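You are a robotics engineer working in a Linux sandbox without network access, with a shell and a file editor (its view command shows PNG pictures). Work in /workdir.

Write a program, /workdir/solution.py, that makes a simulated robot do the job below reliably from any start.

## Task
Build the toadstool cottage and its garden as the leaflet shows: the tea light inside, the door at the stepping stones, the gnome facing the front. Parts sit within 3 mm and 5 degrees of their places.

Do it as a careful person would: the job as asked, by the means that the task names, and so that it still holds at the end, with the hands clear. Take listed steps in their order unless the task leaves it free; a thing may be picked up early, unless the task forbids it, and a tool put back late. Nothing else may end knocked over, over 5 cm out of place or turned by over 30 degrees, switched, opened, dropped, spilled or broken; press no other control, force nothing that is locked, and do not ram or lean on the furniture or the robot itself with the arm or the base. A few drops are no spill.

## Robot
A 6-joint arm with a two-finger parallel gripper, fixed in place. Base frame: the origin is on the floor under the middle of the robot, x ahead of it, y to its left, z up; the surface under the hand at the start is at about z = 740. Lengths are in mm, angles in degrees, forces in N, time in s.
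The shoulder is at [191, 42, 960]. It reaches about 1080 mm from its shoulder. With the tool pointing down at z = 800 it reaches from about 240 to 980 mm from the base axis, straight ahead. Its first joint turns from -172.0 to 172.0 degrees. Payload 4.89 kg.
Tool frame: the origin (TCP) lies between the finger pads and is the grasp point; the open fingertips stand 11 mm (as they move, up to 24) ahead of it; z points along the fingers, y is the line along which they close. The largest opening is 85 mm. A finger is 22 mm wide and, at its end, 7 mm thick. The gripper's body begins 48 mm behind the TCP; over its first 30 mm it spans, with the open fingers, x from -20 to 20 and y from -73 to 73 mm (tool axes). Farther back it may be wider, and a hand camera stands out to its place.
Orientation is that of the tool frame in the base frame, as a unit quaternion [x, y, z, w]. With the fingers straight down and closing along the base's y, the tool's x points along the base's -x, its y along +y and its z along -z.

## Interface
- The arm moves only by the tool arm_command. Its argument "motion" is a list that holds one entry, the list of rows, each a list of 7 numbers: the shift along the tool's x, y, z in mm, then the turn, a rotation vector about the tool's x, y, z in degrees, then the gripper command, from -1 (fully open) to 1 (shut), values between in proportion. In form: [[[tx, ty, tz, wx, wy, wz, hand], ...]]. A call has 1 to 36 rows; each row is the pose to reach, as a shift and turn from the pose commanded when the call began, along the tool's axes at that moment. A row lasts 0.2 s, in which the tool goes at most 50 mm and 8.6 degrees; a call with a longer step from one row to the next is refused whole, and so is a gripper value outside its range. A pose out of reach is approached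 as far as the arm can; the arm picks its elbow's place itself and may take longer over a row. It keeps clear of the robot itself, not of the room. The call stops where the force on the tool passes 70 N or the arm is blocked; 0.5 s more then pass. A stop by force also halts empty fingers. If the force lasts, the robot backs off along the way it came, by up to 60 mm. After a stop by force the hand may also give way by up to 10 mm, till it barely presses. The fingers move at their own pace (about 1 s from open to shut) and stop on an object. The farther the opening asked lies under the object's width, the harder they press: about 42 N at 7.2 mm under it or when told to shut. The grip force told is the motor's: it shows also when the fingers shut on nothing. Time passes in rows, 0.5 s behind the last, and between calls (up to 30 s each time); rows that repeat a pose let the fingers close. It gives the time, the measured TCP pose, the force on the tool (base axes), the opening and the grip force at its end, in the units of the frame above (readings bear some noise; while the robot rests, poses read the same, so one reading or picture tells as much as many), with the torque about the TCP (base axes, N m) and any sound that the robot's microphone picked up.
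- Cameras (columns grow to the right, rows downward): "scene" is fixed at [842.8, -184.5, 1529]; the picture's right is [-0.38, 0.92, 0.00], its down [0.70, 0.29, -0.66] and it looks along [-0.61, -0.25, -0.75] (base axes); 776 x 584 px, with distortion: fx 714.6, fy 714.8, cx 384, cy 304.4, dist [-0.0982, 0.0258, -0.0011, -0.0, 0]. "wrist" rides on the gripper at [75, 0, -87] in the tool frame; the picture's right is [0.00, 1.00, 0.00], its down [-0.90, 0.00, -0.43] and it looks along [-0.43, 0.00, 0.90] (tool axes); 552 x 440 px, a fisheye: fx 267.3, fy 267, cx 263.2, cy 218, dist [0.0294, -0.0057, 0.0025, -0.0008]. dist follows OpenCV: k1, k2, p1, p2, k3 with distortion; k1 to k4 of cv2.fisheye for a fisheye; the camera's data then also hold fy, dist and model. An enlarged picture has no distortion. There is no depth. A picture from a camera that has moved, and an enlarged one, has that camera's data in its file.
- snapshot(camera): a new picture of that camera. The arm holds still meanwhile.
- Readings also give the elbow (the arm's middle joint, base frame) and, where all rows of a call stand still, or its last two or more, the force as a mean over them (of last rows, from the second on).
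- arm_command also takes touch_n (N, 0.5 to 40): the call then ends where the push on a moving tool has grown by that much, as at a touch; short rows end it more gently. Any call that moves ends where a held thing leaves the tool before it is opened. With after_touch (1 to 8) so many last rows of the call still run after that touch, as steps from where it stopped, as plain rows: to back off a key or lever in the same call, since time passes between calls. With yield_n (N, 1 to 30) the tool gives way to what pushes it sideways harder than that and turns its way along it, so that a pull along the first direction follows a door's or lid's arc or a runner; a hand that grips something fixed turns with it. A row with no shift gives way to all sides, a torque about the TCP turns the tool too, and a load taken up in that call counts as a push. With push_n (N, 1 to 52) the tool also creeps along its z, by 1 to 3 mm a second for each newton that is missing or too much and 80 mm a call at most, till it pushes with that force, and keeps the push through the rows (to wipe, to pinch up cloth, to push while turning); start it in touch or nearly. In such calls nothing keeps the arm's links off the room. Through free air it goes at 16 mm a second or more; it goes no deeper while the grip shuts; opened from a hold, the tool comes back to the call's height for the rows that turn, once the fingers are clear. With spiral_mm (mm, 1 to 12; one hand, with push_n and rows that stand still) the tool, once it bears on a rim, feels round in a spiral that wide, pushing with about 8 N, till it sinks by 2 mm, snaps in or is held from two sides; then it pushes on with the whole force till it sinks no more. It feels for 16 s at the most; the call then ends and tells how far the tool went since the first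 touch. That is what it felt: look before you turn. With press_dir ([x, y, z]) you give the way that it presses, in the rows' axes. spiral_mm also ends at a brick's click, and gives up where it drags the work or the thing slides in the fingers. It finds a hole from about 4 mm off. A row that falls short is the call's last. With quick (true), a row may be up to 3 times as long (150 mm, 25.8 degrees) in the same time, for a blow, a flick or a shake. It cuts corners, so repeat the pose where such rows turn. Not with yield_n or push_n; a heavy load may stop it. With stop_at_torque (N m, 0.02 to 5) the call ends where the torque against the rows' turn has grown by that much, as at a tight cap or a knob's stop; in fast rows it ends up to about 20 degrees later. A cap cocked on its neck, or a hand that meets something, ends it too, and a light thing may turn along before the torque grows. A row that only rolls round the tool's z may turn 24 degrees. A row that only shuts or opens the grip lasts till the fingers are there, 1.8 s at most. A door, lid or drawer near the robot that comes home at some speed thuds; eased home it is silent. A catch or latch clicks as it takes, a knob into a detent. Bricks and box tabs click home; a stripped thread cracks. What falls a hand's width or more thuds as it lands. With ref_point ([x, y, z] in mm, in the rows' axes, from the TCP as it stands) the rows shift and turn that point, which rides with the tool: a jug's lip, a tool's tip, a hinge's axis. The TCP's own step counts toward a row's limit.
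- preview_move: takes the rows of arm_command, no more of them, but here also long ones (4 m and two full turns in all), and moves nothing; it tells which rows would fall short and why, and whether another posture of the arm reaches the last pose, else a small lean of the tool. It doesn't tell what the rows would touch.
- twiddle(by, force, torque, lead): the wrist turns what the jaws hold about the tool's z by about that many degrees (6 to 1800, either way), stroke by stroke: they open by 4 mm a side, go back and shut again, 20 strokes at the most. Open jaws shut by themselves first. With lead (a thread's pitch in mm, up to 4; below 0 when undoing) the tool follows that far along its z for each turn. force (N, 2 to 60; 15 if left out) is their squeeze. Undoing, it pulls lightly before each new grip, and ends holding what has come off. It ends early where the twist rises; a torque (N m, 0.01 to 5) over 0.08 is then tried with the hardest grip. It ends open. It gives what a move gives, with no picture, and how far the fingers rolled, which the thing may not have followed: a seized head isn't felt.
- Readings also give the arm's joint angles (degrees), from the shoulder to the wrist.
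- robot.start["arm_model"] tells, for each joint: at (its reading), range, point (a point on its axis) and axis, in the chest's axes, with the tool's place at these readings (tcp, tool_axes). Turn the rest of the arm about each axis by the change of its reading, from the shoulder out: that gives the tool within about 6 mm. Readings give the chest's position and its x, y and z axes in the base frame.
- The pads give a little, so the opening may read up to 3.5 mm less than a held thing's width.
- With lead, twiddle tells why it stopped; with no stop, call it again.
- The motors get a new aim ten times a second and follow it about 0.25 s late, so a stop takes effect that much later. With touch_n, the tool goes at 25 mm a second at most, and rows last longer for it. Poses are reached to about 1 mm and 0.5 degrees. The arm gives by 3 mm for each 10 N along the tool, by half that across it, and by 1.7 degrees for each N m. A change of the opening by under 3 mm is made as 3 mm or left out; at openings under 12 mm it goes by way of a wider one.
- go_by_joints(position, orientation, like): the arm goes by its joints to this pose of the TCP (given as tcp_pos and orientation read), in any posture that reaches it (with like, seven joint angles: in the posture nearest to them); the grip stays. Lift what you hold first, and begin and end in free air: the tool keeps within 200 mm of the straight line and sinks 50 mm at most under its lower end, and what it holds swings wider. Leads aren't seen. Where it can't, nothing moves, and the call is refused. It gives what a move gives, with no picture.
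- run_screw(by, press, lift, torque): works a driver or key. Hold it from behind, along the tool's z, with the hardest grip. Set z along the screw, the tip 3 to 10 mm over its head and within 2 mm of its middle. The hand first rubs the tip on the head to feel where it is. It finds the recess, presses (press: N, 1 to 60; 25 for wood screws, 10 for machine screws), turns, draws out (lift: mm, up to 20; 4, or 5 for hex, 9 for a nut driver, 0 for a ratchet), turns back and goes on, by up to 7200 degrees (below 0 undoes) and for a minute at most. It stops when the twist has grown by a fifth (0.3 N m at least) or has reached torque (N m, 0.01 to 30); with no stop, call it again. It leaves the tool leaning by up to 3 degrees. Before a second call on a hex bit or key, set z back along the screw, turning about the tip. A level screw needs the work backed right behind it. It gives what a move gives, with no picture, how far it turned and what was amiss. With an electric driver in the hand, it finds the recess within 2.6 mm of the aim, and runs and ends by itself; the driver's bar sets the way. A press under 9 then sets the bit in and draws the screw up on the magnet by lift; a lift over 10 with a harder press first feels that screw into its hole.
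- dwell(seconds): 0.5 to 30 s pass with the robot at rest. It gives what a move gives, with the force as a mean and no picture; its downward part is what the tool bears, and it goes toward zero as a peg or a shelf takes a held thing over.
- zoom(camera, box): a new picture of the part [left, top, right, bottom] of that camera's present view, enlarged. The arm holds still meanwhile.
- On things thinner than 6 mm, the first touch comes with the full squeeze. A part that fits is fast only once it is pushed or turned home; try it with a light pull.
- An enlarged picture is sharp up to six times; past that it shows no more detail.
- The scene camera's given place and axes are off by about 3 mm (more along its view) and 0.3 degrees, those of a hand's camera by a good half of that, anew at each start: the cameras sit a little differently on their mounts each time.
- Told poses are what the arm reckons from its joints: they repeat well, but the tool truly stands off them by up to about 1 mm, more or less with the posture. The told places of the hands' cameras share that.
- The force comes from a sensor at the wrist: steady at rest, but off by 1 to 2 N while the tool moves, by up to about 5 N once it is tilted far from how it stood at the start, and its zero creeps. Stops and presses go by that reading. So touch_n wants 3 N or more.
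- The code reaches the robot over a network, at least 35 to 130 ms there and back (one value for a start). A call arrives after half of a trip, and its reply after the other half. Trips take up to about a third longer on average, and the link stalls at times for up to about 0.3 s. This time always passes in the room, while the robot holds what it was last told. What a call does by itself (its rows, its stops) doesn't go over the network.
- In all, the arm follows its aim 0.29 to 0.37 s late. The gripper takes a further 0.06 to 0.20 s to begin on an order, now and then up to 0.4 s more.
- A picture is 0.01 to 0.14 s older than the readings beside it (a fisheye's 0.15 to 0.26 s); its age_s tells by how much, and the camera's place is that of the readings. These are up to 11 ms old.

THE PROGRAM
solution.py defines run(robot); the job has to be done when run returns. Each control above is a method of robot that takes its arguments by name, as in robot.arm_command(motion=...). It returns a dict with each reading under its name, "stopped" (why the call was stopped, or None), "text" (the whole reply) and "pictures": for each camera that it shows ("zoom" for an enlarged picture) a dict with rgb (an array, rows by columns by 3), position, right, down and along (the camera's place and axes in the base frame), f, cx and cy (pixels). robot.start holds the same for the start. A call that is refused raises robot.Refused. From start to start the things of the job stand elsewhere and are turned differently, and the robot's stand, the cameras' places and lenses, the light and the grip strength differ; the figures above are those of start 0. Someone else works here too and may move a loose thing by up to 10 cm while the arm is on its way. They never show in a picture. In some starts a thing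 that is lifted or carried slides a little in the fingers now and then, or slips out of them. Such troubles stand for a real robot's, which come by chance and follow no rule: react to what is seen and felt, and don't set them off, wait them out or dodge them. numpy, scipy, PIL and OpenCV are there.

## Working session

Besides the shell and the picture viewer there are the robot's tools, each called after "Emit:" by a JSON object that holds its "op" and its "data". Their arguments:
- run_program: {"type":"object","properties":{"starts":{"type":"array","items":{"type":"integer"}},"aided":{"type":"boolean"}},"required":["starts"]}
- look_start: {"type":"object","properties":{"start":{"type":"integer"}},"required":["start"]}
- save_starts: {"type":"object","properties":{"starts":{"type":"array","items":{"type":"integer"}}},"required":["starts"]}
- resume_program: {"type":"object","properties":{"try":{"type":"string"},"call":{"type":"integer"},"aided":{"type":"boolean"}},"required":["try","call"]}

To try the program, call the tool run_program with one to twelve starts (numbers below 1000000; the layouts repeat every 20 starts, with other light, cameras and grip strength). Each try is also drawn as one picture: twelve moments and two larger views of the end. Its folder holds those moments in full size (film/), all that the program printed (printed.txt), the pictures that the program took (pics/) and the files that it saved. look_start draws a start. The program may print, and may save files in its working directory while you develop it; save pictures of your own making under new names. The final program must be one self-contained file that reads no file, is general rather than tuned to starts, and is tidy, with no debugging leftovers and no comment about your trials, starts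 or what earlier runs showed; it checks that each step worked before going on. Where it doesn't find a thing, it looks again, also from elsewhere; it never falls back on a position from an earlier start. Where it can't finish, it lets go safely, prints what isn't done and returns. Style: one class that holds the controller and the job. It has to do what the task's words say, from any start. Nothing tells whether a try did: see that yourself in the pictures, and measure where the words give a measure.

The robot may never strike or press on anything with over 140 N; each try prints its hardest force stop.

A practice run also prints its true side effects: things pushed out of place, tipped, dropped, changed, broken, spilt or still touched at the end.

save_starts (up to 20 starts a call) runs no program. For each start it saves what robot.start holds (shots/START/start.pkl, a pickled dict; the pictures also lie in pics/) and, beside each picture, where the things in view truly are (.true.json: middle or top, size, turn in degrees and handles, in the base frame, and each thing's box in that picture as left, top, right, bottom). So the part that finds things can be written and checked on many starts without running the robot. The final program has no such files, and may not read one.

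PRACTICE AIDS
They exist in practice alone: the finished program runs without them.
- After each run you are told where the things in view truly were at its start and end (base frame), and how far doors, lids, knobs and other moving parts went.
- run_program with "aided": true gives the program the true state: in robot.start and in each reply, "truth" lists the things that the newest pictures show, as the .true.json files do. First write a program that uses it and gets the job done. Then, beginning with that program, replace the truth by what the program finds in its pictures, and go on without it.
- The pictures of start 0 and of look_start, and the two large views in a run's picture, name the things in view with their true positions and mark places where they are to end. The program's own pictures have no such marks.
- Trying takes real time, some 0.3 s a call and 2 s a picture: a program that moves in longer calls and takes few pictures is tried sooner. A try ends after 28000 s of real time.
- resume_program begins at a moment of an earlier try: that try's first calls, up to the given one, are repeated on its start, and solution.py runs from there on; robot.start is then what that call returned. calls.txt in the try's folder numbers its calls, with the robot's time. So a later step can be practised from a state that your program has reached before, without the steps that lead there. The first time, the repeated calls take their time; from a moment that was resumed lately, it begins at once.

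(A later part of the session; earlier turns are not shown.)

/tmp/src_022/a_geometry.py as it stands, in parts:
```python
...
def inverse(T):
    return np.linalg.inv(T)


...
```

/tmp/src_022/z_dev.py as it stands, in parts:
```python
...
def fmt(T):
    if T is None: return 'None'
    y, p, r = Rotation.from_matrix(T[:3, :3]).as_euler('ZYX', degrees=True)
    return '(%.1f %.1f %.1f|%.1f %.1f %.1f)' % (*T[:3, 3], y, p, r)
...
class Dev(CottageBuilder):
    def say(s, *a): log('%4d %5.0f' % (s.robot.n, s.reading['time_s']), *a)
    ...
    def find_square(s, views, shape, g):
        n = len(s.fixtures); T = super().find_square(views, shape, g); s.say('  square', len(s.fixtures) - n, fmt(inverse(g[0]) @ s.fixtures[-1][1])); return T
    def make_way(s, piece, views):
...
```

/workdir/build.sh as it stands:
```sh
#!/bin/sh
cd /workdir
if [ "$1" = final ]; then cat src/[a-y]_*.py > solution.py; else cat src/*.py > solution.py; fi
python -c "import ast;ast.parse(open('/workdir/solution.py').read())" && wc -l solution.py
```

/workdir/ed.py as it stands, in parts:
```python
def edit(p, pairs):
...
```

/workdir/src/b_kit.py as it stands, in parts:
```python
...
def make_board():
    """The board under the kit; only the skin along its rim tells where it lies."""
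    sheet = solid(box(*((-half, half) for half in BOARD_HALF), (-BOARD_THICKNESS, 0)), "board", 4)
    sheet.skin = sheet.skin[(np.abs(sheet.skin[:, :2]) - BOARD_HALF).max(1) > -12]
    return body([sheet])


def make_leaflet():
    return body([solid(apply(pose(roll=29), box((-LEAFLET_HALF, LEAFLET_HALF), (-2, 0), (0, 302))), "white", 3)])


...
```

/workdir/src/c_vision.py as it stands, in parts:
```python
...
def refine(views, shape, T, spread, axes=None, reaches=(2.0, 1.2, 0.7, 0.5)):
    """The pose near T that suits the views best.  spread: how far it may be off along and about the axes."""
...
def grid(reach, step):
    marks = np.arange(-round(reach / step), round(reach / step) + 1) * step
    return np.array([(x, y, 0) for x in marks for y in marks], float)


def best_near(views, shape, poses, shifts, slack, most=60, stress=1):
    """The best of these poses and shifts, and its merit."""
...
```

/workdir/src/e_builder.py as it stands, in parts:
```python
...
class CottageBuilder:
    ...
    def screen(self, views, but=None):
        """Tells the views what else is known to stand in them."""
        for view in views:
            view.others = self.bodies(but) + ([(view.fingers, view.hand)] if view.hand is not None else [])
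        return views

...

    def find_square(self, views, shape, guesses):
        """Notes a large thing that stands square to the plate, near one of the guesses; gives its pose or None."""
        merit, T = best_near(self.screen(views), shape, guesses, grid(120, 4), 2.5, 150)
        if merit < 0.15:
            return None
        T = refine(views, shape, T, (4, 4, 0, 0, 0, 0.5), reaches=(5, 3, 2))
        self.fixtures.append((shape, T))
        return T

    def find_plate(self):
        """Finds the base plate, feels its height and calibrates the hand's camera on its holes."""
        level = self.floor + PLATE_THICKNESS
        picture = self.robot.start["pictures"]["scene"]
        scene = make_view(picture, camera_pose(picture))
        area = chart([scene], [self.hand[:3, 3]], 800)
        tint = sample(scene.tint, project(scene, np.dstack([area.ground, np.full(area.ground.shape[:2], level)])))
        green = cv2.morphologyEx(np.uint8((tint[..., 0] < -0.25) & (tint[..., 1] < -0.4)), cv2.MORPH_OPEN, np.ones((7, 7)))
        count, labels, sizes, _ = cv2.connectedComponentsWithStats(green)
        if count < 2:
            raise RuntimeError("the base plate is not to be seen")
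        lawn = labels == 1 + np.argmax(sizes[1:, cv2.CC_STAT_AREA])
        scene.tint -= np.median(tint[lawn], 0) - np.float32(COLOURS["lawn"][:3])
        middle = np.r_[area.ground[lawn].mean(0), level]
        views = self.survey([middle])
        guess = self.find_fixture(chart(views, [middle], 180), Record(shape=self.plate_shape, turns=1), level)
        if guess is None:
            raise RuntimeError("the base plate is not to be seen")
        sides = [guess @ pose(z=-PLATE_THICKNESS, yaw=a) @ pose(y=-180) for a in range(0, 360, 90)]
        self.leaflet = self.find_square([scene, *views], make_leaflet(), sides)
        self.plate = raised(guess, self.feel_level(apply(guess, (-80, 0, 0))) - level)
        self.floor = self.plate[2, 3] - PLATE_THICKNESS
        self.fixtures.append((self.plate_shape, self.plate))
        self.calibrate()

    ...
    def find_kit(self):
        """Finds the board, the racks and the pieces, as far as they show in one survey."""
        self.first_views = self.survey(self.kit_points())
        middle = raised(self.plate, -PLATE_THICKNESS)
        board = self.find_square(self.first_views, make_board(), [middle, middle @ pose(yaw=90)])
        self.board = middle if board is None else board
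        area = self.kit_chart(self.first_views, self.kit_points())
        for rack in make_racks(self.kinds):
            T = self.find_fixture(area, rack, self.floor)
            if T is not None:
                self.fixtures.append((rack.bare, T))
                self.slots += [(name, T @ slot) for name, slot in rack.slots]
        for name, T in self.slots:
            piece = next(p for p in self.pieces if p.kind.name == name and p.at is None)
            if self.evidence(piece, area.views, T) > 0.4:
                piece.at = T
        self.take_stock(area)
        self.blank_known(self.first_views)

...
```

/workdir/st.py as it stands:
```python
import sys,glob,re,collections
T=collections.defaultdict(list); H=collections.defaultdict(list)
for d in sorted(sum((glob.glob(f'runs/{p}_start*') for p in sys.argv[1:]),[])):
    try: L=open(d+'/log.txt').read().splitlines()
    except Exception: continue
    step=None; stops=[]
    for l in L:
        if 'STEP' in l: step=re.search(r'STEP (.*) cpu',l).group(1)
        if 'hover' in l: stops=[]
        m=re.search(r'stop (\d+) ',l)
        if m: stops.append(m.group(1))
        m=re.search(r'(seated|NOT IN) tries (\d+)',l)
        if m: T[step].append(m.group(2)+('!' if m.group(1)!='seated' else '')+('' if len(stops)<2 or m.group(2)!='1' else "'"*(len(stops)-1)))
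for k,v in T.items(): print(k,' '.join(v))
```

```bash
cd /workdir && python - <<'EOF'
from ed import edit
edit('e_builder.py',[
(("    def find_square(self","    def find_plate(self):"),'''    def find_square(self, views, shape, guesses):
        """The pose of a large thing that stands square to the plate, near one of the guesses, or None."""
        merit, T = best_near(self.screen(views), shape, guesses, grid(120, 4), 2.5, 150)
        return refine(views, shape, T, (4, 4, 0, 0, 0, 0.5), reaches=(5, 3, 2)) if merit > 0.15 else None

'''),
("""        self.leaflet = self.find_square([scene, *views], make_leaflet(), sides)
""","""        self.leaflet = self.find_square([scene, *views], make_leaflet(), sides)
        if self.leaflet is not None:
            self.fixtures.append((make_leaflet(), self.leaflet))
"""),
("""        for name, T in self.slots:
            piece = next""","""        self.fixtures.append((make_board(), self.board))
        for name, T in self.slots:
            piece = next"""),
])
edit('z_dev.py',[("""n = len(s.fixtures); T = super().find_square(views, shape, g); s.say('  square', len(s.fixtures) - n, fmt(inverse(g[0]) @ s.fixtures[-1][1])); return T""",
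"""T = super().find_square(views, shape, g); s.say('  square', T is not None and fmt(inverse(g[0]) @ T)); return T""")])
EOF
timeout 570 python t26.py
```

```text
020_start1 19s racks [(1.3), (1.0), (1.0), (1.0)] []
020_start10 18s racks [(1.5), (0.9), (0.9), (1.6)] []
020_start2 45s racks [(0.8), (0.8), (0.4), (0.9)] []
020_start5 18s racks [(0.9), (0.5), (1.0), (0.7)] []
020_start6 20s racks [(1.4), (0.9), (1.1), (1.0)] []
020_start7 18s racks [(0.9), (0.6), (1.0), (1.5)] []
020_start8 19s racks [(1.5), (0.9), (1.0), (1.5)] []
021_start0 20s racks [(0.9), (0.5), (0.6), (1.1)] []
021_start12 46s racks [(1.5), (1.1), (0.9), (1.7)] ['smoke puff 442']
021_start13 44s racks [(1.0), (0.8), (0.7), (1.3)] []
021_start19 31s racks [(0.8), (0.5), (0.8), (1.4)] []
021_start4 22s racks [(0.8), (0.6), (0.9), (1.0)] []
021_start9 42s racks [(1.6), (0.9), (1.2), (1.9)] []
022_start43 23s racks [(0.7), (0.6), (0.3), (1.0)] []
022_start44 15s racks [(0.9), (0.6), (0.7), (1.0)] []
022_start47 20s racks [(1.4), (1.0), (1.2), (1.4)] []
022_start49 47s racks [(1.4), (0.9), (1.0), (1.6)] []
022_start51 65s racks [(1.0), (0.6), (0.8), (1.5)] []
022_start52 45s racks [(1.0), (0.7), (1.0), (1.4)] ['smoke puff 441']
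022_start59 26s racks [(0.8), (0.7), (0.8), (1.2)] []
```

```bash
cd /workdir && ./build.sh && rm -rf /tmp/src_023 && cp -r src /tmp/src_023
```

```text
1986 solution.py
```

Emit:
{"op": "run_program", "data": {"starts": [60,73,74,75,76,77,78]}}

```text
start 60: the program ran to its end; ended at 1418 s after 1337 calls; force stops 0; side effects: none; picture: runs/023_start60/film.png
truly, at the start (base frame, mm): grooved corner post middle [539.0, -424.0, 794.0], turned -180.0 degrees; grooved corner post middle [489.0, -424.0, 794.0], turned -180.0 degrees; grooved corner post middle [439.0, -424.0, 794.0], turned -180.0 degrees; grooved corner post middle [389.0, -425.0, 794.0], turned -180.0 degrees; battery tea light middle [331.0, -431.0, 764.0], turned 171.0 degrees; cream window wall middle [495.0, -550.0, 782.0], turned -180.0 degrees; cream window wall middle [495.0, -588.0, 782.0], turned -180.0 degrees; cream window wall middle [495.0, -626.0, 782.0], turned -180.0 degrees; brown door wall middle [495.0, -512.0, 782.0], turned -180.0 degrees; square ceiling frame middle [44.0, -391.0, 761.0], turned -180.0 degrees; red toadstool roof middle [52.0, -566.0, 784.0], turned -180.0 degrees; grey smoke puff middle [500.0, -391.0, 767.0], turned -116.0 degrees; fir trunk middle [539.0, -346.0, 791.0], turned -180.0 degrees; large fir tier middle [239.0, -413.0, 758.0], turned -180.0 degrees; middle fir tier middle [157.0, -413.0, 757.0], turned -180.0 degrees; top fir tier middle [157.0, -324.0, 761.0], turned 8.0 degrees
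truly, at the end (base frame, mm): grooved corner post middle [284.0, -527.0, 797.0], turned 180.0 degrees; grooved corner post middle [360.0, -527.0, 797.0], turned 179.0 degrees; grooved corner post middle [360.0, -603.0, 797.0], turned 180.0 degrees; cream window wall middle [360.0, -566.0, 798.0], turned 89.0 degrees; cream window wall middle [284.0, -565.0, 798.0], turned 90.0 degrees; brown door wall middle [322.0, -527.0, 798.0], turned -180.0 degrees; square ceiling frame middle [322.0, -565.0, 837.0], turned 180.0 degrees; red toadstool roof middle [323.0, -565.0, 871.0], turned 180.0 degrees; grey smoke puff middle [324.0, -565.0, 916.0], turned 172.0 degrees; large fir tier middle [198.0, -590.0, 795.0], turned 135.0 degrees; middle fir tier middle [199.0, -590.0, 816.0], turned 165.0 degrees; top fir tier middle [198.0, -589.0, 840.0], turned 39.0 degrees; white picket fence middle [206.0, -494.0, 774.0], turned -180.0 degrees; white picket fence middle [169.0, -527.0, 774.0], turned 90.0 degrees; blue felt gnome middle [246.0, -515.0, 785.0], turned 179.0 degrees; green garden base middle [270.0, -553.0, 756.0], turned -180.0 degrees
Trying again: the fir trunk slipped in the fingers.
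Trying again: the gnome does not sit right.
The cottage and its garden are built.

start 73: the program ran to its end; ended at 1329 s after 1187 calls; force stops 0; side effects: none; picture: runs/023_start73/film.png
truly, at the start (base frame, mm): grooved corner post middle [539.0, -524.0, 794.0], turned -180.0 degrees; grooved corner post middle [489.0, -524.0, 794.0], turned -180.0 degrees; grooved corner post middle [439.0, -524.0, 794.0], turned -180.0 degrees; grooved corner post middle [389.0, -525.0, 794.0], turned -180.0 degrees; battery tea light middle [320.0, -533.0, 764.0], turned -168.0 degrees; cream window wall middle [495.0, -650.0, 782.0], turned -180.0 degrees; cream window wall middle [495.0, -688.0, 782.0], turned -180.0 degrees; cream window wall middle [495.0, -726.0, 782.0], turned -180.0 degrees; brown door wall middle [495.0, -612.0, 782.0], turned -180.0 degrees; square ceiling frame middle [44.0, -491.0, 761.0], turned -180.0 degrees; red toadstool roof middle [52.0, -666.0, 784.0], turned -180.0 degrees; grey smoke puff middle [543.0, -561.0, 767.0], turned 23.0 degrees; fir trunk middle [539.0, -446.0, 791.0], turned -180.0 degrees; large fir tier middle [239.0, -513.0, 758.0], turned -180.0 degrees; middle fir tier middle [157.0, -513.0, 757.0], turned -180.0 degrees; top fir tier middle [226.0, -414.0, 761.0], turned 33.0 degrees
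truly, at the end (base frame, mm): grooved corner post middle [284.0, -626.0, 797.0], turned 180.0 degrees; grooved corner post middle [360.0, -626.0, 797.0], turned -179.0 degrees; grooved corner post middle [360.0, -702.0, 797.0], turned 179.0 degrees; cream window wall middle [360.0, -664.0, 798.0], turned 90.0 degrees; cream window wall middle [283.0, -664.0, 798.0], turned 90.0 degrees; brown door wall middle [321.0, -626.0, 798.0], turned 180.0 degrees; square ceiling frame middle [322.0, -664.0, 837.0], turned 180.0 degrees; red toadstool roof middle [322.0, -664.0, 871.0], turned -180.0 degrees; grey smoke puff middle [322.0, -664.0, 916.0], turned 177.0 degrees; large fir tier middle [198.0, -689.0, 795.0], turned 135.0 degrees; middle fir tier middle [198.0, -688.0, 816.0], turned 165.0 degrees; top fir tier middle [198.0, -688.0, 840.0], turned 33.0 degrees; white picket fence middle [206.0, -592.0, 774.0], turned -180.0 degrees; white picket fence middle [169.0, -627.0, 774.0], turned 90.0 degrees; blue felt gnome middle [245.0, -614.0, 785.0], turned 179.0 degrees; green garden base middle [270.0, -652.0, 756.0], turned -180.0 degrees
The cottage and its garden are built.

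start 74: the program ran to its end; ended at 1457 s after 1294 calls; force stops 0; side effects: none; picture: runs/023_start74/film.png
truly, at the start (base frame, mm): grooved corner post middle [589.0, -574.0, 794.0], turned -180.0 degrees; grooved corner post middle [539.0, -574.0, 794.0], turned -180.0 degrees; grooved corner post middle [489.0, -574.0, 794.0], turned -180.0 degrees; grooved corner post middle [439.0, -575.0, 794.0], turned -180.0 degrees; battery tea light middle [359.0, -545.0, 764.0], turned 77.0 degrees; cream window wall middle [545.0, -700.0, 782.0], turned -180.0 degrees; cream window wall middle [545.0, -738.0, 782.0], turned -180.0 degrees; cream window wall middle [545.0, -776.0, 782.0], turned -180.0 degrees; brown door wall middle [545.0, -662.0, 782.0], turned -180.0 degrees; square ceiling frame middle [94.0, -541.0, 761.0], turned -180.0 degrees; red toadstool roof middle [102.0, -716.0, 784.0], turned -180.0 degrees; grey smoke puff middle [591.0, -461.0, 767.0], turned 50.0 degrees; fir trunk middle [589.0, -496.0, 791.0], turned -180.0 degrees; large fir tier middle [289.0, -563.0, 758.0], turned -180.0 degrees; middle fir tier middle [207.0, -563.0, 757.0], turned -180.0 degrees; top fir tier middle [216.0, -469.0, 761.0], turned -134.0 degrees
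truly, at the end (base frame, mm): grooved corner post middle [335.0, -678.0, 797.0], turned 180.0 degrees; grooved corner post middle [411.0, -677.0, 797.0], turned -178.0 degrees; grooved corner post middle [335.0, -754.0, 797.0], turned -177.0 degrees; grooved corner post middle [411.0, -754.0, 797.0], turned 180.0 degrees; cream window wall middle [411.0, -715.0, 798.0], turned 90.0 degrees; cream window wall middle [334.0, -715.0, 798.0], turned 90.0 degrees; brown door wall middle [373.0, -678.0, 798.0], turned -180.0 degrees; square ceiling frame middle [373.0, -715.0, 837.0], turned -180.0 degrees; red toadstool roof middle [374.0, -715.0, 871.0], turned -179.0 degrees; grey smoke puff middle [374.0, -715.0, 916.0], turned 176.0 degrees; large fir tier middle [250.0, -740.0, 795.0], turned -164.0 degrees; middle fir tier middle [250.0, -741.0, 816.0], turned 165.0 degrees; top fir tier middle [249.0, -740.0, 840.0], turned -134.0 degrees; white picket fence middle [257.0, -643.0, 774.0], turned -180.0 degrees; white picket fence middle [220.0, -677.0, 774.0], turned 90.0 degrees; blue felt gnome middle [297.0, -665.0, 785.0], turned -179.0 degrees
The cottage and its garden are built.

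start 75: the program ran to its end; ended at 1311 s after 1195 calls; force stops 0; side effects: none; picture: runs/023_start75/film.png
truly, at the start (base frame, mm): grooved corner post middle [589.0, -524.0, 794.0], turned -180.0 degrees; grooved corner post middle [539.0, -524.0, 794.0], turned -180.0 degrees; grooved corner post middle [489.0, -524.0, 794.0], turned -180.0 degrees; grooved corner post middle [439.0, -525.0, 794.0], turned -180.0 degrees; battery tea light middle [363.0, -491.0, 764.0], turned -67.0 degrees; cream window wall middle [545.0, -650.0, 782.0], turned -180.0 degrees; cream window wall middle [545.0, -688.0, 782.0], turned -180.0 degrees; cream window wall middle [545.0, -726.0, 782.0], turned -180.0 degrees; brown door wall middle [545.0, -612.0, 782.0], turned -180.0 degrees; square ceiling frame middle [94.0, -491.0, 761.0], turned -180.0 degrees; red toadstool roof middle [103.0, -657.0, 784.0], turned 94.0 degrees; grey smoke puff middle [564.0, -559.0, 767.0], turned 76.0 degrees; fir trunk middle [589.0, -446.0, 791.0], turned -180.0 degrees; large fir tier middle [273.0, -430.0, 758.0], turned -31.0 degrees; middle fir tier middle [212.0, -528.0, 757.0], turned -81.0 degrees; top fir tier middle [469.0, -397.0, 761.0], turned -52.0 degrees
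truly, at the end (base frame, mm): grooved corner post middle [334.0, -627.0, 797.0], turned -180.0 degrees; grooved corner post middle [410.0, -628.0, 797.0], turned 180.0 degrees; grooved corner post middle [410.0, -704.0, 797.0], turned -178.0 degrees; cream window wall middle [409.0, -666.0, 798.0], turned 90.0 degrees; cream window wall middle [334.0, -666.0, 798.0], turned 90.0 degrees; brown door wall middle [372.0, -628.0, 798.0], turned 180.0 degrees; square ceiling frame middle [372.0, -666.0, 837.0], turned 180.0 degrees; red toadstool roof middle [372.0, -666.0, 871.0], turned 120.0 degrees; grey smoke puff middle [372.0, -667.0, 916.0], turned 177.0 degrees; large fir tier middle [247.0, -690.0, 795.0], turned 0.0 degrees; middle fir tier middle [247.0, -691.0, 816.0], turned -96.0 degrees; top fir tier middle [247.0, -691.0, 840.0], turned -111.0 degrees; white picket fence middle [256.0, -594.0, 774.0], turned 180.0 degrees; white picket fence middle [219.0, -628.0, 774.0], turned 91.0 degrees; blue felt gnome middle [296.0, -616.0, 785.0], turned 179.0 degrees; green garden base middle [320.0, -654.0, 756.0], turned -180.0 degrees
The cottage and its garden are built.

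start 76: the program ran to its end; ended at 1284 s after 1221 calls; force stops 0; side effects: none; picture: runs/023_start76/film.png
truly, at the start (base frame, mm): grooved corner post middle [589.0, -424.0, 794.0], turned -180.0 degrees; grooved corner post middle [539.0, -424.0, 794.0], turned -180.0 degrees; grooved corner post middle [489.0, -424.0, 794.0], turned -180.0 degrees; grooved corner post middle [439.0, -425.0, 794.0], turned -180.0 degrees; battery tea light middle [364.0, -417.0, 764.0], turned -180.0 degrees; cream window wall middle [545.0, -550.0, 782.0], turned -180.0 degrees; cream window wall middle [545.0, -588.0, 782.0], turned -180.0 degrees; cream window wall middle [545.0, -626.0, 782.0], turned -180.0 degrees; brown door wall middle [545.0, -512.0, 782.0], turned -180.0 degrees; square ceiling frame middle [94.0, -391.0, 761.0], turned -180.0 degrees; red toadstool roof middle [102.0, -566.0, 784.0], turned -180.0 degrees; grey smoke puff middle [582.0, -317.0, 767.0], turned 101.0 degrees; fir trunk middle [589.0, -346.0, 791.0], turned -180.0 degrees; large fir tier middle [289.0, -413.0, 758.0], turned -180.0 degrees; middle fir tier middle [241.0, -311.0, 757.0], turned 46.0 degrees; top fir tier middle [538.0, -469.0, 761.0], turned -11.0 degrees
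truly, at the end (base frame, mm): grooved corner post middle [334.0, -526.0, 797.0], turned 180.0 degrees; grooved corner post middle [410.0, -527.0, 797.0], turned -179.0 degrees; grooved corner post middle [334.0, -602.0, 797.0], turned -180.0 degrees; grooved corner post middle [410.0, -602.0, 797.0], turned 180.0 degrees; cream window wall middle [410.0, -564.0, 798.0], turned 90.0 degrees; cream window wall middle [333.0, -564.0, 798.0], turned 90.0 degrees; brown door wall middle [372.0, -527.0, 798.0], turned 180.0 degrees; square ceiling frame middle [372.0, -565.0, 837.0], turned -180.0 degrees; red toadstool roof middle [372.0, -566.0, 871.0], turned 180.0 degrees; grey smoke puff middle [373.0, -566.0, 916.0], turned -175.0 degrees; large fir tier middle [247.0, -588.0, 795.0], turned 135.0 degrees; middle fir tier middle [247.0, -588.0, 816.0], turned 31.0 degrees; top fir tier middle [247.0, -588.0, 840.0], turned -25.0 degrees; white picket fence middle [255.0, -493.0, 774.0], turned 180.0 degrees; white picket fence middle [219.0, -527.0, 774.0], turned 90.0 degrees; blue felt gnome middle [296.0, -515.0, 785.0], turned 178.0 degrees
The cottage and its garden are built.

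start 77: the program ran to its end; ended at 1268 s after 1225 calls; force stops 0; side effects: none; picture: runs/023_start77/film.png
truly, at the start (base frame, mm): grooved corner post middle [589.0, -474.0, 794.0], turned -180.0 degrees; grooved corner post middle [539.0, -474.0, 794.0], turned -180.0 degrees; grooved corner post middle [489.0, -474.0, 794.0], turned -180.0 degrees; grooved corner post middle [439.0, -475.0, 794.0], turned -180.0 degrees; battery tea light middle [364.0, -467.0, 764.0], turned -180.0 degrees; cream window wall middle [545.0, -600.0, 782.0], turned -180.0 degrees; cream window wall middle [545.0, -638.0, 782.0], turned -180.0 degrees; cream window wall middle [545.0, -676.0, 782.0], turned -180.0 degrees; brown door wall middle [545.0, -562.0, 782.0], turned -180.0 degrees; square ceiling frame middle [94.0, -441.0, 761.0], turned -180.0 degrees; red toadstool roof middle [102.0, -616.0, 784.0], turned -180.0 degrees; grey smoke puff middle [434.0, -434.0, 767.0], turned -141.0 degrees; fir trunk middle [589.0, -396.0, 791.0], turned -180.0 degrees; large fir tier middle [289.0, -463.0, 758.0], turned -180.0 degrees; middle fir tier middle [207.0, -463.0, 757.0], turned -180.0 degrees; top fir tier middle [210.0, -364.0, 761.0], turned 87.0 degrees
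truly, at the end (base frame, mm): grooved corner post middle [334.0, -577.0, 797.0], turned -179.0 degrees; grooved corner post middle [410.0, -577.0, 797.0], turned -180.0 degrees; grooved corner post middle [411.0, -653.0, 797.0], turned 179.0 degrees; cream window wall middle [411.0, -615.0, 798.0], turned 91.0 degrees; cream window wall middle [335.0, -616.0, 798.0], turned 91.0 degrees; brown door wall middle [373.0, -577.0, 798.0], turned -179.0 degrees; square ceiling frame middle [373.0, -616.0, 837.0], turned -180.0 degrees; red toadstool roof middle [374.0, -616.0, 871.0], turned -180.0 degrees; grey smoke puff middle [374.0, -616.0, 916.0], turned 179.0 degrees; large fir tier middle [249.0, -640.0, 795.0], turned 135.0 degrees; middle fir tier middle [249.0, -639.0, 816.0], turned 165.0 degrees; top fir tier middle [249.0, -639.0, 840.0], turned 103.0 degrees; white picket fence middle [256.0, -544.0, 774.0], turned 180.0 degrees; white picket fence middle [220.0, -578.0, 774.0], turned 90.0 degrees; blue felt gnome middle [296.0, -565.0, 785.0], turned 179.0 degrees; green garden base middle [320.0, -604.0, 756.0], turned -180.0 degrees
The cottage and its garden are built.

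start 78: the program ran to its end; ended at 1358 s after 1268 calls; force stops 0; side effects: none; picture: runs/023_start78/film.png
truly, at the start (base frame, mm): grooved corner post middle [589.0, -474.0, 794.0], turned -180.0 degrees; grooved corner post middle [539.0, -474.0, 794.0], turned -180.0 degrees; grooved corner post middle [489.0, -474.0, 794.0], turned -180.0 degrees; grooved corner post middle [439.0, -475.0, 794.0], turned -180.0 degrees; battery tea light middle [372.0, -440.0, 764.0], turned 97.0 degrees; cream window wall middle [545.0, -600.0, 782.0], turned -180.0 degrees; cream window wall middle [545.0, -638.0, 782.0], turned -180.0 degrees; cream window wall middle [545.0, -676.0, 782.0], turned -180.0 degrees; brown door wall middle [545.0, -562.0, 782.0], turned -180.0 degrees; square ceiling frame middle [94.0, -441.0, 761.0], turned -180.0 degrees; red toadstool roof middle [102.0, -616.0, 784.0], turned -180.0 degrees; grey smoke puff middle [571.0, -355.0, 767.0], turned -55.0 degrees; fir trunk middle [589.0, -396.0, 791.0], turned -180.0 degrees; large fir tier middle [289.0, -463.0, 758.0], turned -180.0 degrees; middle fir tier middle [207.0, -463.0, 757.0], turned -180.0 degrees; top fir tier middle [278.0, -348.0, 761.0], turned -7.0 degrees
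truly, at the end (base frame, mm): grooved corner post middle [334.0, -577.0, 797.0], turned -178.0 degrees; grooved corner post middle [410.0, -577.0, 797.0], turned -180.0 degrees; grooved corner post middle [335.0, -653.0, 797.0], turned 180.0 degrees; grooved corner post middle [411.0, -652.0, 797.0], turned 178.0 degrees; cream window wall middle [411.0, -615.0, 798.0], turned 91.0 degrees; cream window wall middle [335.0, -615.0, 798.0], turned 90.0 degrees; brown door wall middle [372.0, -576.0, 798.0], turned 180.0 degrees; square ceiling frame middle [372.0, -615.0, 837.0], turned -180.0 degrees; red toadstool roof middle [373.0, -615.0, 871.0], turned -180.0 degrees; grey smoke puff middle [373.0, -615.0, 916.0], turned 177.0 degrees; large fir tier middle [248.0, -640.0, 795.0], turned 136.0 degrees; middle fir tier middle [248.0, -640.0, 816.0], turned 165.0 degrees; top fir tier middle [247.0, -640.0, 840.0], turned 8.0 degrees; white picket fence middle [256.0, -544.0, 774.0], turned -180.0 degrees; white picket fence middle [219.0, -578.0, 774.0], turned 90.0 degrees; blue felt gnome middle [296.0, -566.0, 785.0], turned 180.0 degrees
Trying again: the fence slipped in the fingers.
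The cottage and its garden are built.
```

View /workdir/runs/023_start60/film.png

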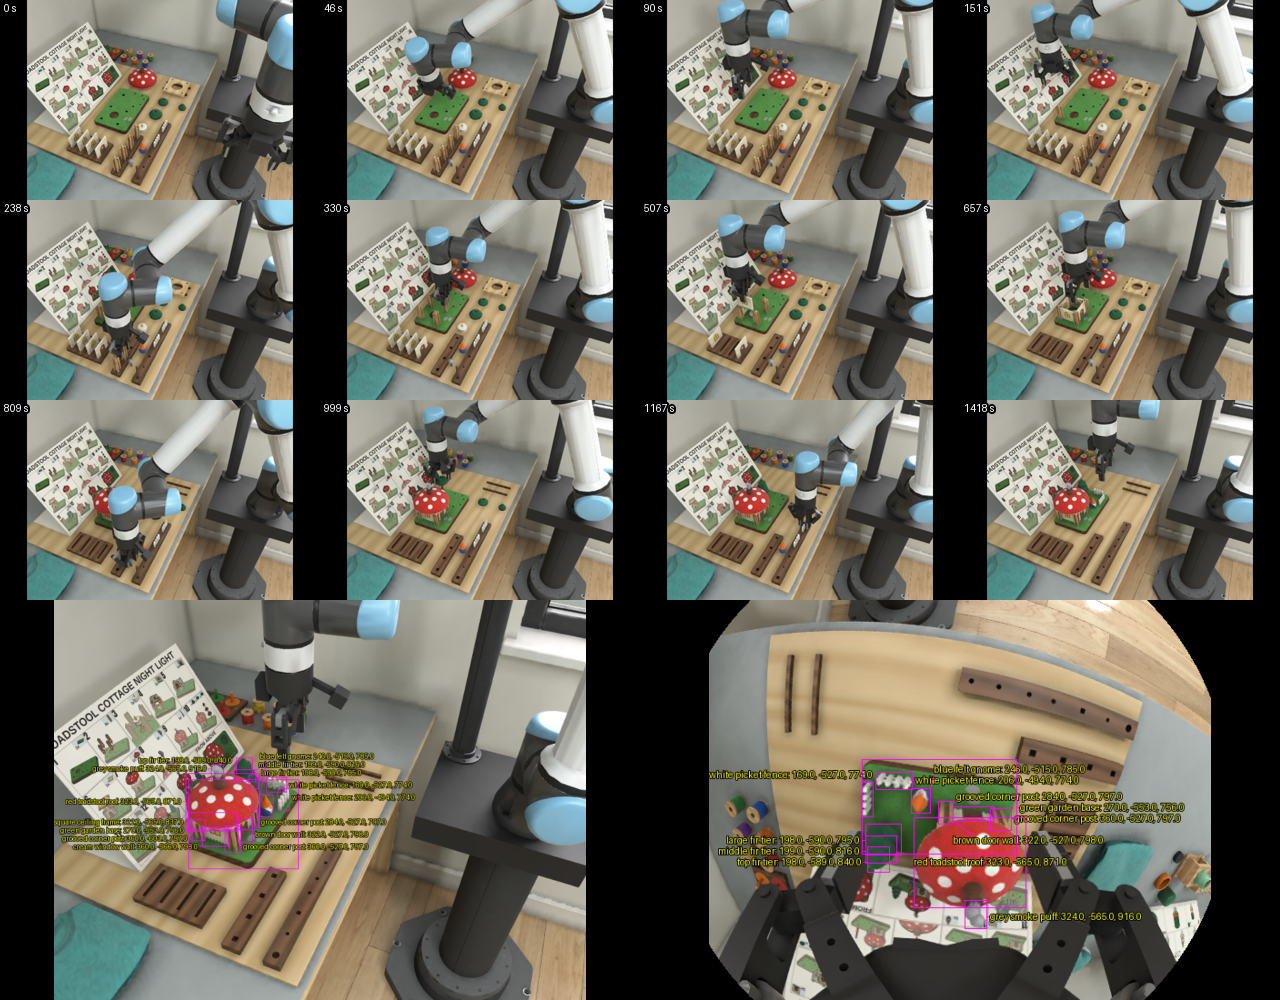

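```bash
cd /workdir; grep -h "square" runs/023_*/log.txt | tr -s ' ' | tr '\n' ';'; echo; python st.py 023 2>&1 | tail -30; for r in runs/023_*; do echo $r $(grep -c SLID $r/log.txt) $(grep "fit smoke puff" $r/log.txt | tail -1 | cut -c30-110); done
```

```text
 6 9 square (-49.3 60.4 0.0|0.0 0.0 0.0); 97 78 square (-52.3 -15.3 0.0|0.1 0.0 0.0); 6 8 square (-65.4 58.5 0.0|0.7 0.0 0.0); 88 75 square (-52.2 -15.0 0.0|-0.0 0.0 0.0); 6 7 square (-49.1 72.9 0.0|0.3 0.0 0.0); 88 74 square (-52.2 -15.4 0.0|-0.1 0.0 0.0); 6 7 square (-54.4 66.2 0.0|0.1 0.0 0.0); 88 71 square (-52.2 -14.8 0.0|0.0 0.0 0.0); 6 8 square (-60.2 61.8 0.0|-0.0 0.0 0.0); 90 69 square (-52.0 -15.2 0.0|0.1 0.0 0.0); 6 6 square (-40.5 66.1 0.0|-0.0 0.0 0.0); 88 65 square (-52.0 -15.1 0.0|-0.0 0.0 0.0); 6 7 square (-55.1 68.0 0.0|-0.2 0.0 0.0); 88 68 square (-51.8 -14.8 0.0|0.0 0.0 0.0);
post 0 0 0 0 0 0 0 0 0 0 0 0 0 0 0 2 0 0 0 0 0 0 0 0 0 0 0 0
tea light 0 0 0 0 0 0 0
window wall 0 0 0 0 0 0 0 0 0 0 0 0 0 0 0 0 0 2 0 0 0
door wall 0 0 0 0 0 0 0
ceiling frame 0 0 0 0 0 0 0
roof 0 0 0 0 0 0 0
smoke puff 0 0 2 0 0 0 0
fir trunk 0 0 0 0 0 0 0
large fir tier 0 0 0 0 0 0 0
middle fir tier 0 0 0 0 0 0 0
top fir tier 0 0 0 0 0 0 0
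fence 0 0 0 0 0 0 0 0 0 0 0 0 0 0
gnome 0 0 0 1'' 0 0 0 0
runs/023_start60 3 110, 111, 112] (322.7 -565.6 895.2|-9.1 0.0 0.0) 0.61 moved [ 0.05 -0.02 0. ]
runs/023_start73 0 110, 111, 112] (322.5 -663.6 896.5|5.5 -1.5 3.0) 0.59 moved [0.8 0.5 1.45]
runs/023_start74 0 112, 113, 114] (372.6 -715.6 895.3|-5.8 0.0 0.0) 0.58 moved [-0.43 -0.34 0. ]
runs/023_start75 0 112, 113, 114] (372.6 -666.2 896.1|0.8 0.0 0.0) 0.58 moved [-0.07 -0.01 0. ]
runs/023_start76 0 110, 111, 112] (371.7 -565.2 896.8|16.5 -0.2 3.6) 0.62 moved [ 0.77 0.94 -0.25]
runs/023_start77 0 112, 113, 114] (374.4 -615.2 896.3|6.8 -1.3 2.0) 0.64 moved [0.61 0.27 0.07]
runs/023_start78 1 110, 111, 112] (373.2 -616.0 895.7|0.8 0.0 0.0) 0.60 moved [ 0.01 -0.12 0. ]
```

```bash
cd /workdir && ./build.sh && sed -i 's/^CHANCE=.*/CHANCE=0.45/' x_drop.py && cat x_drop.py >> solution.py
```

```text
1986 solution.py
```

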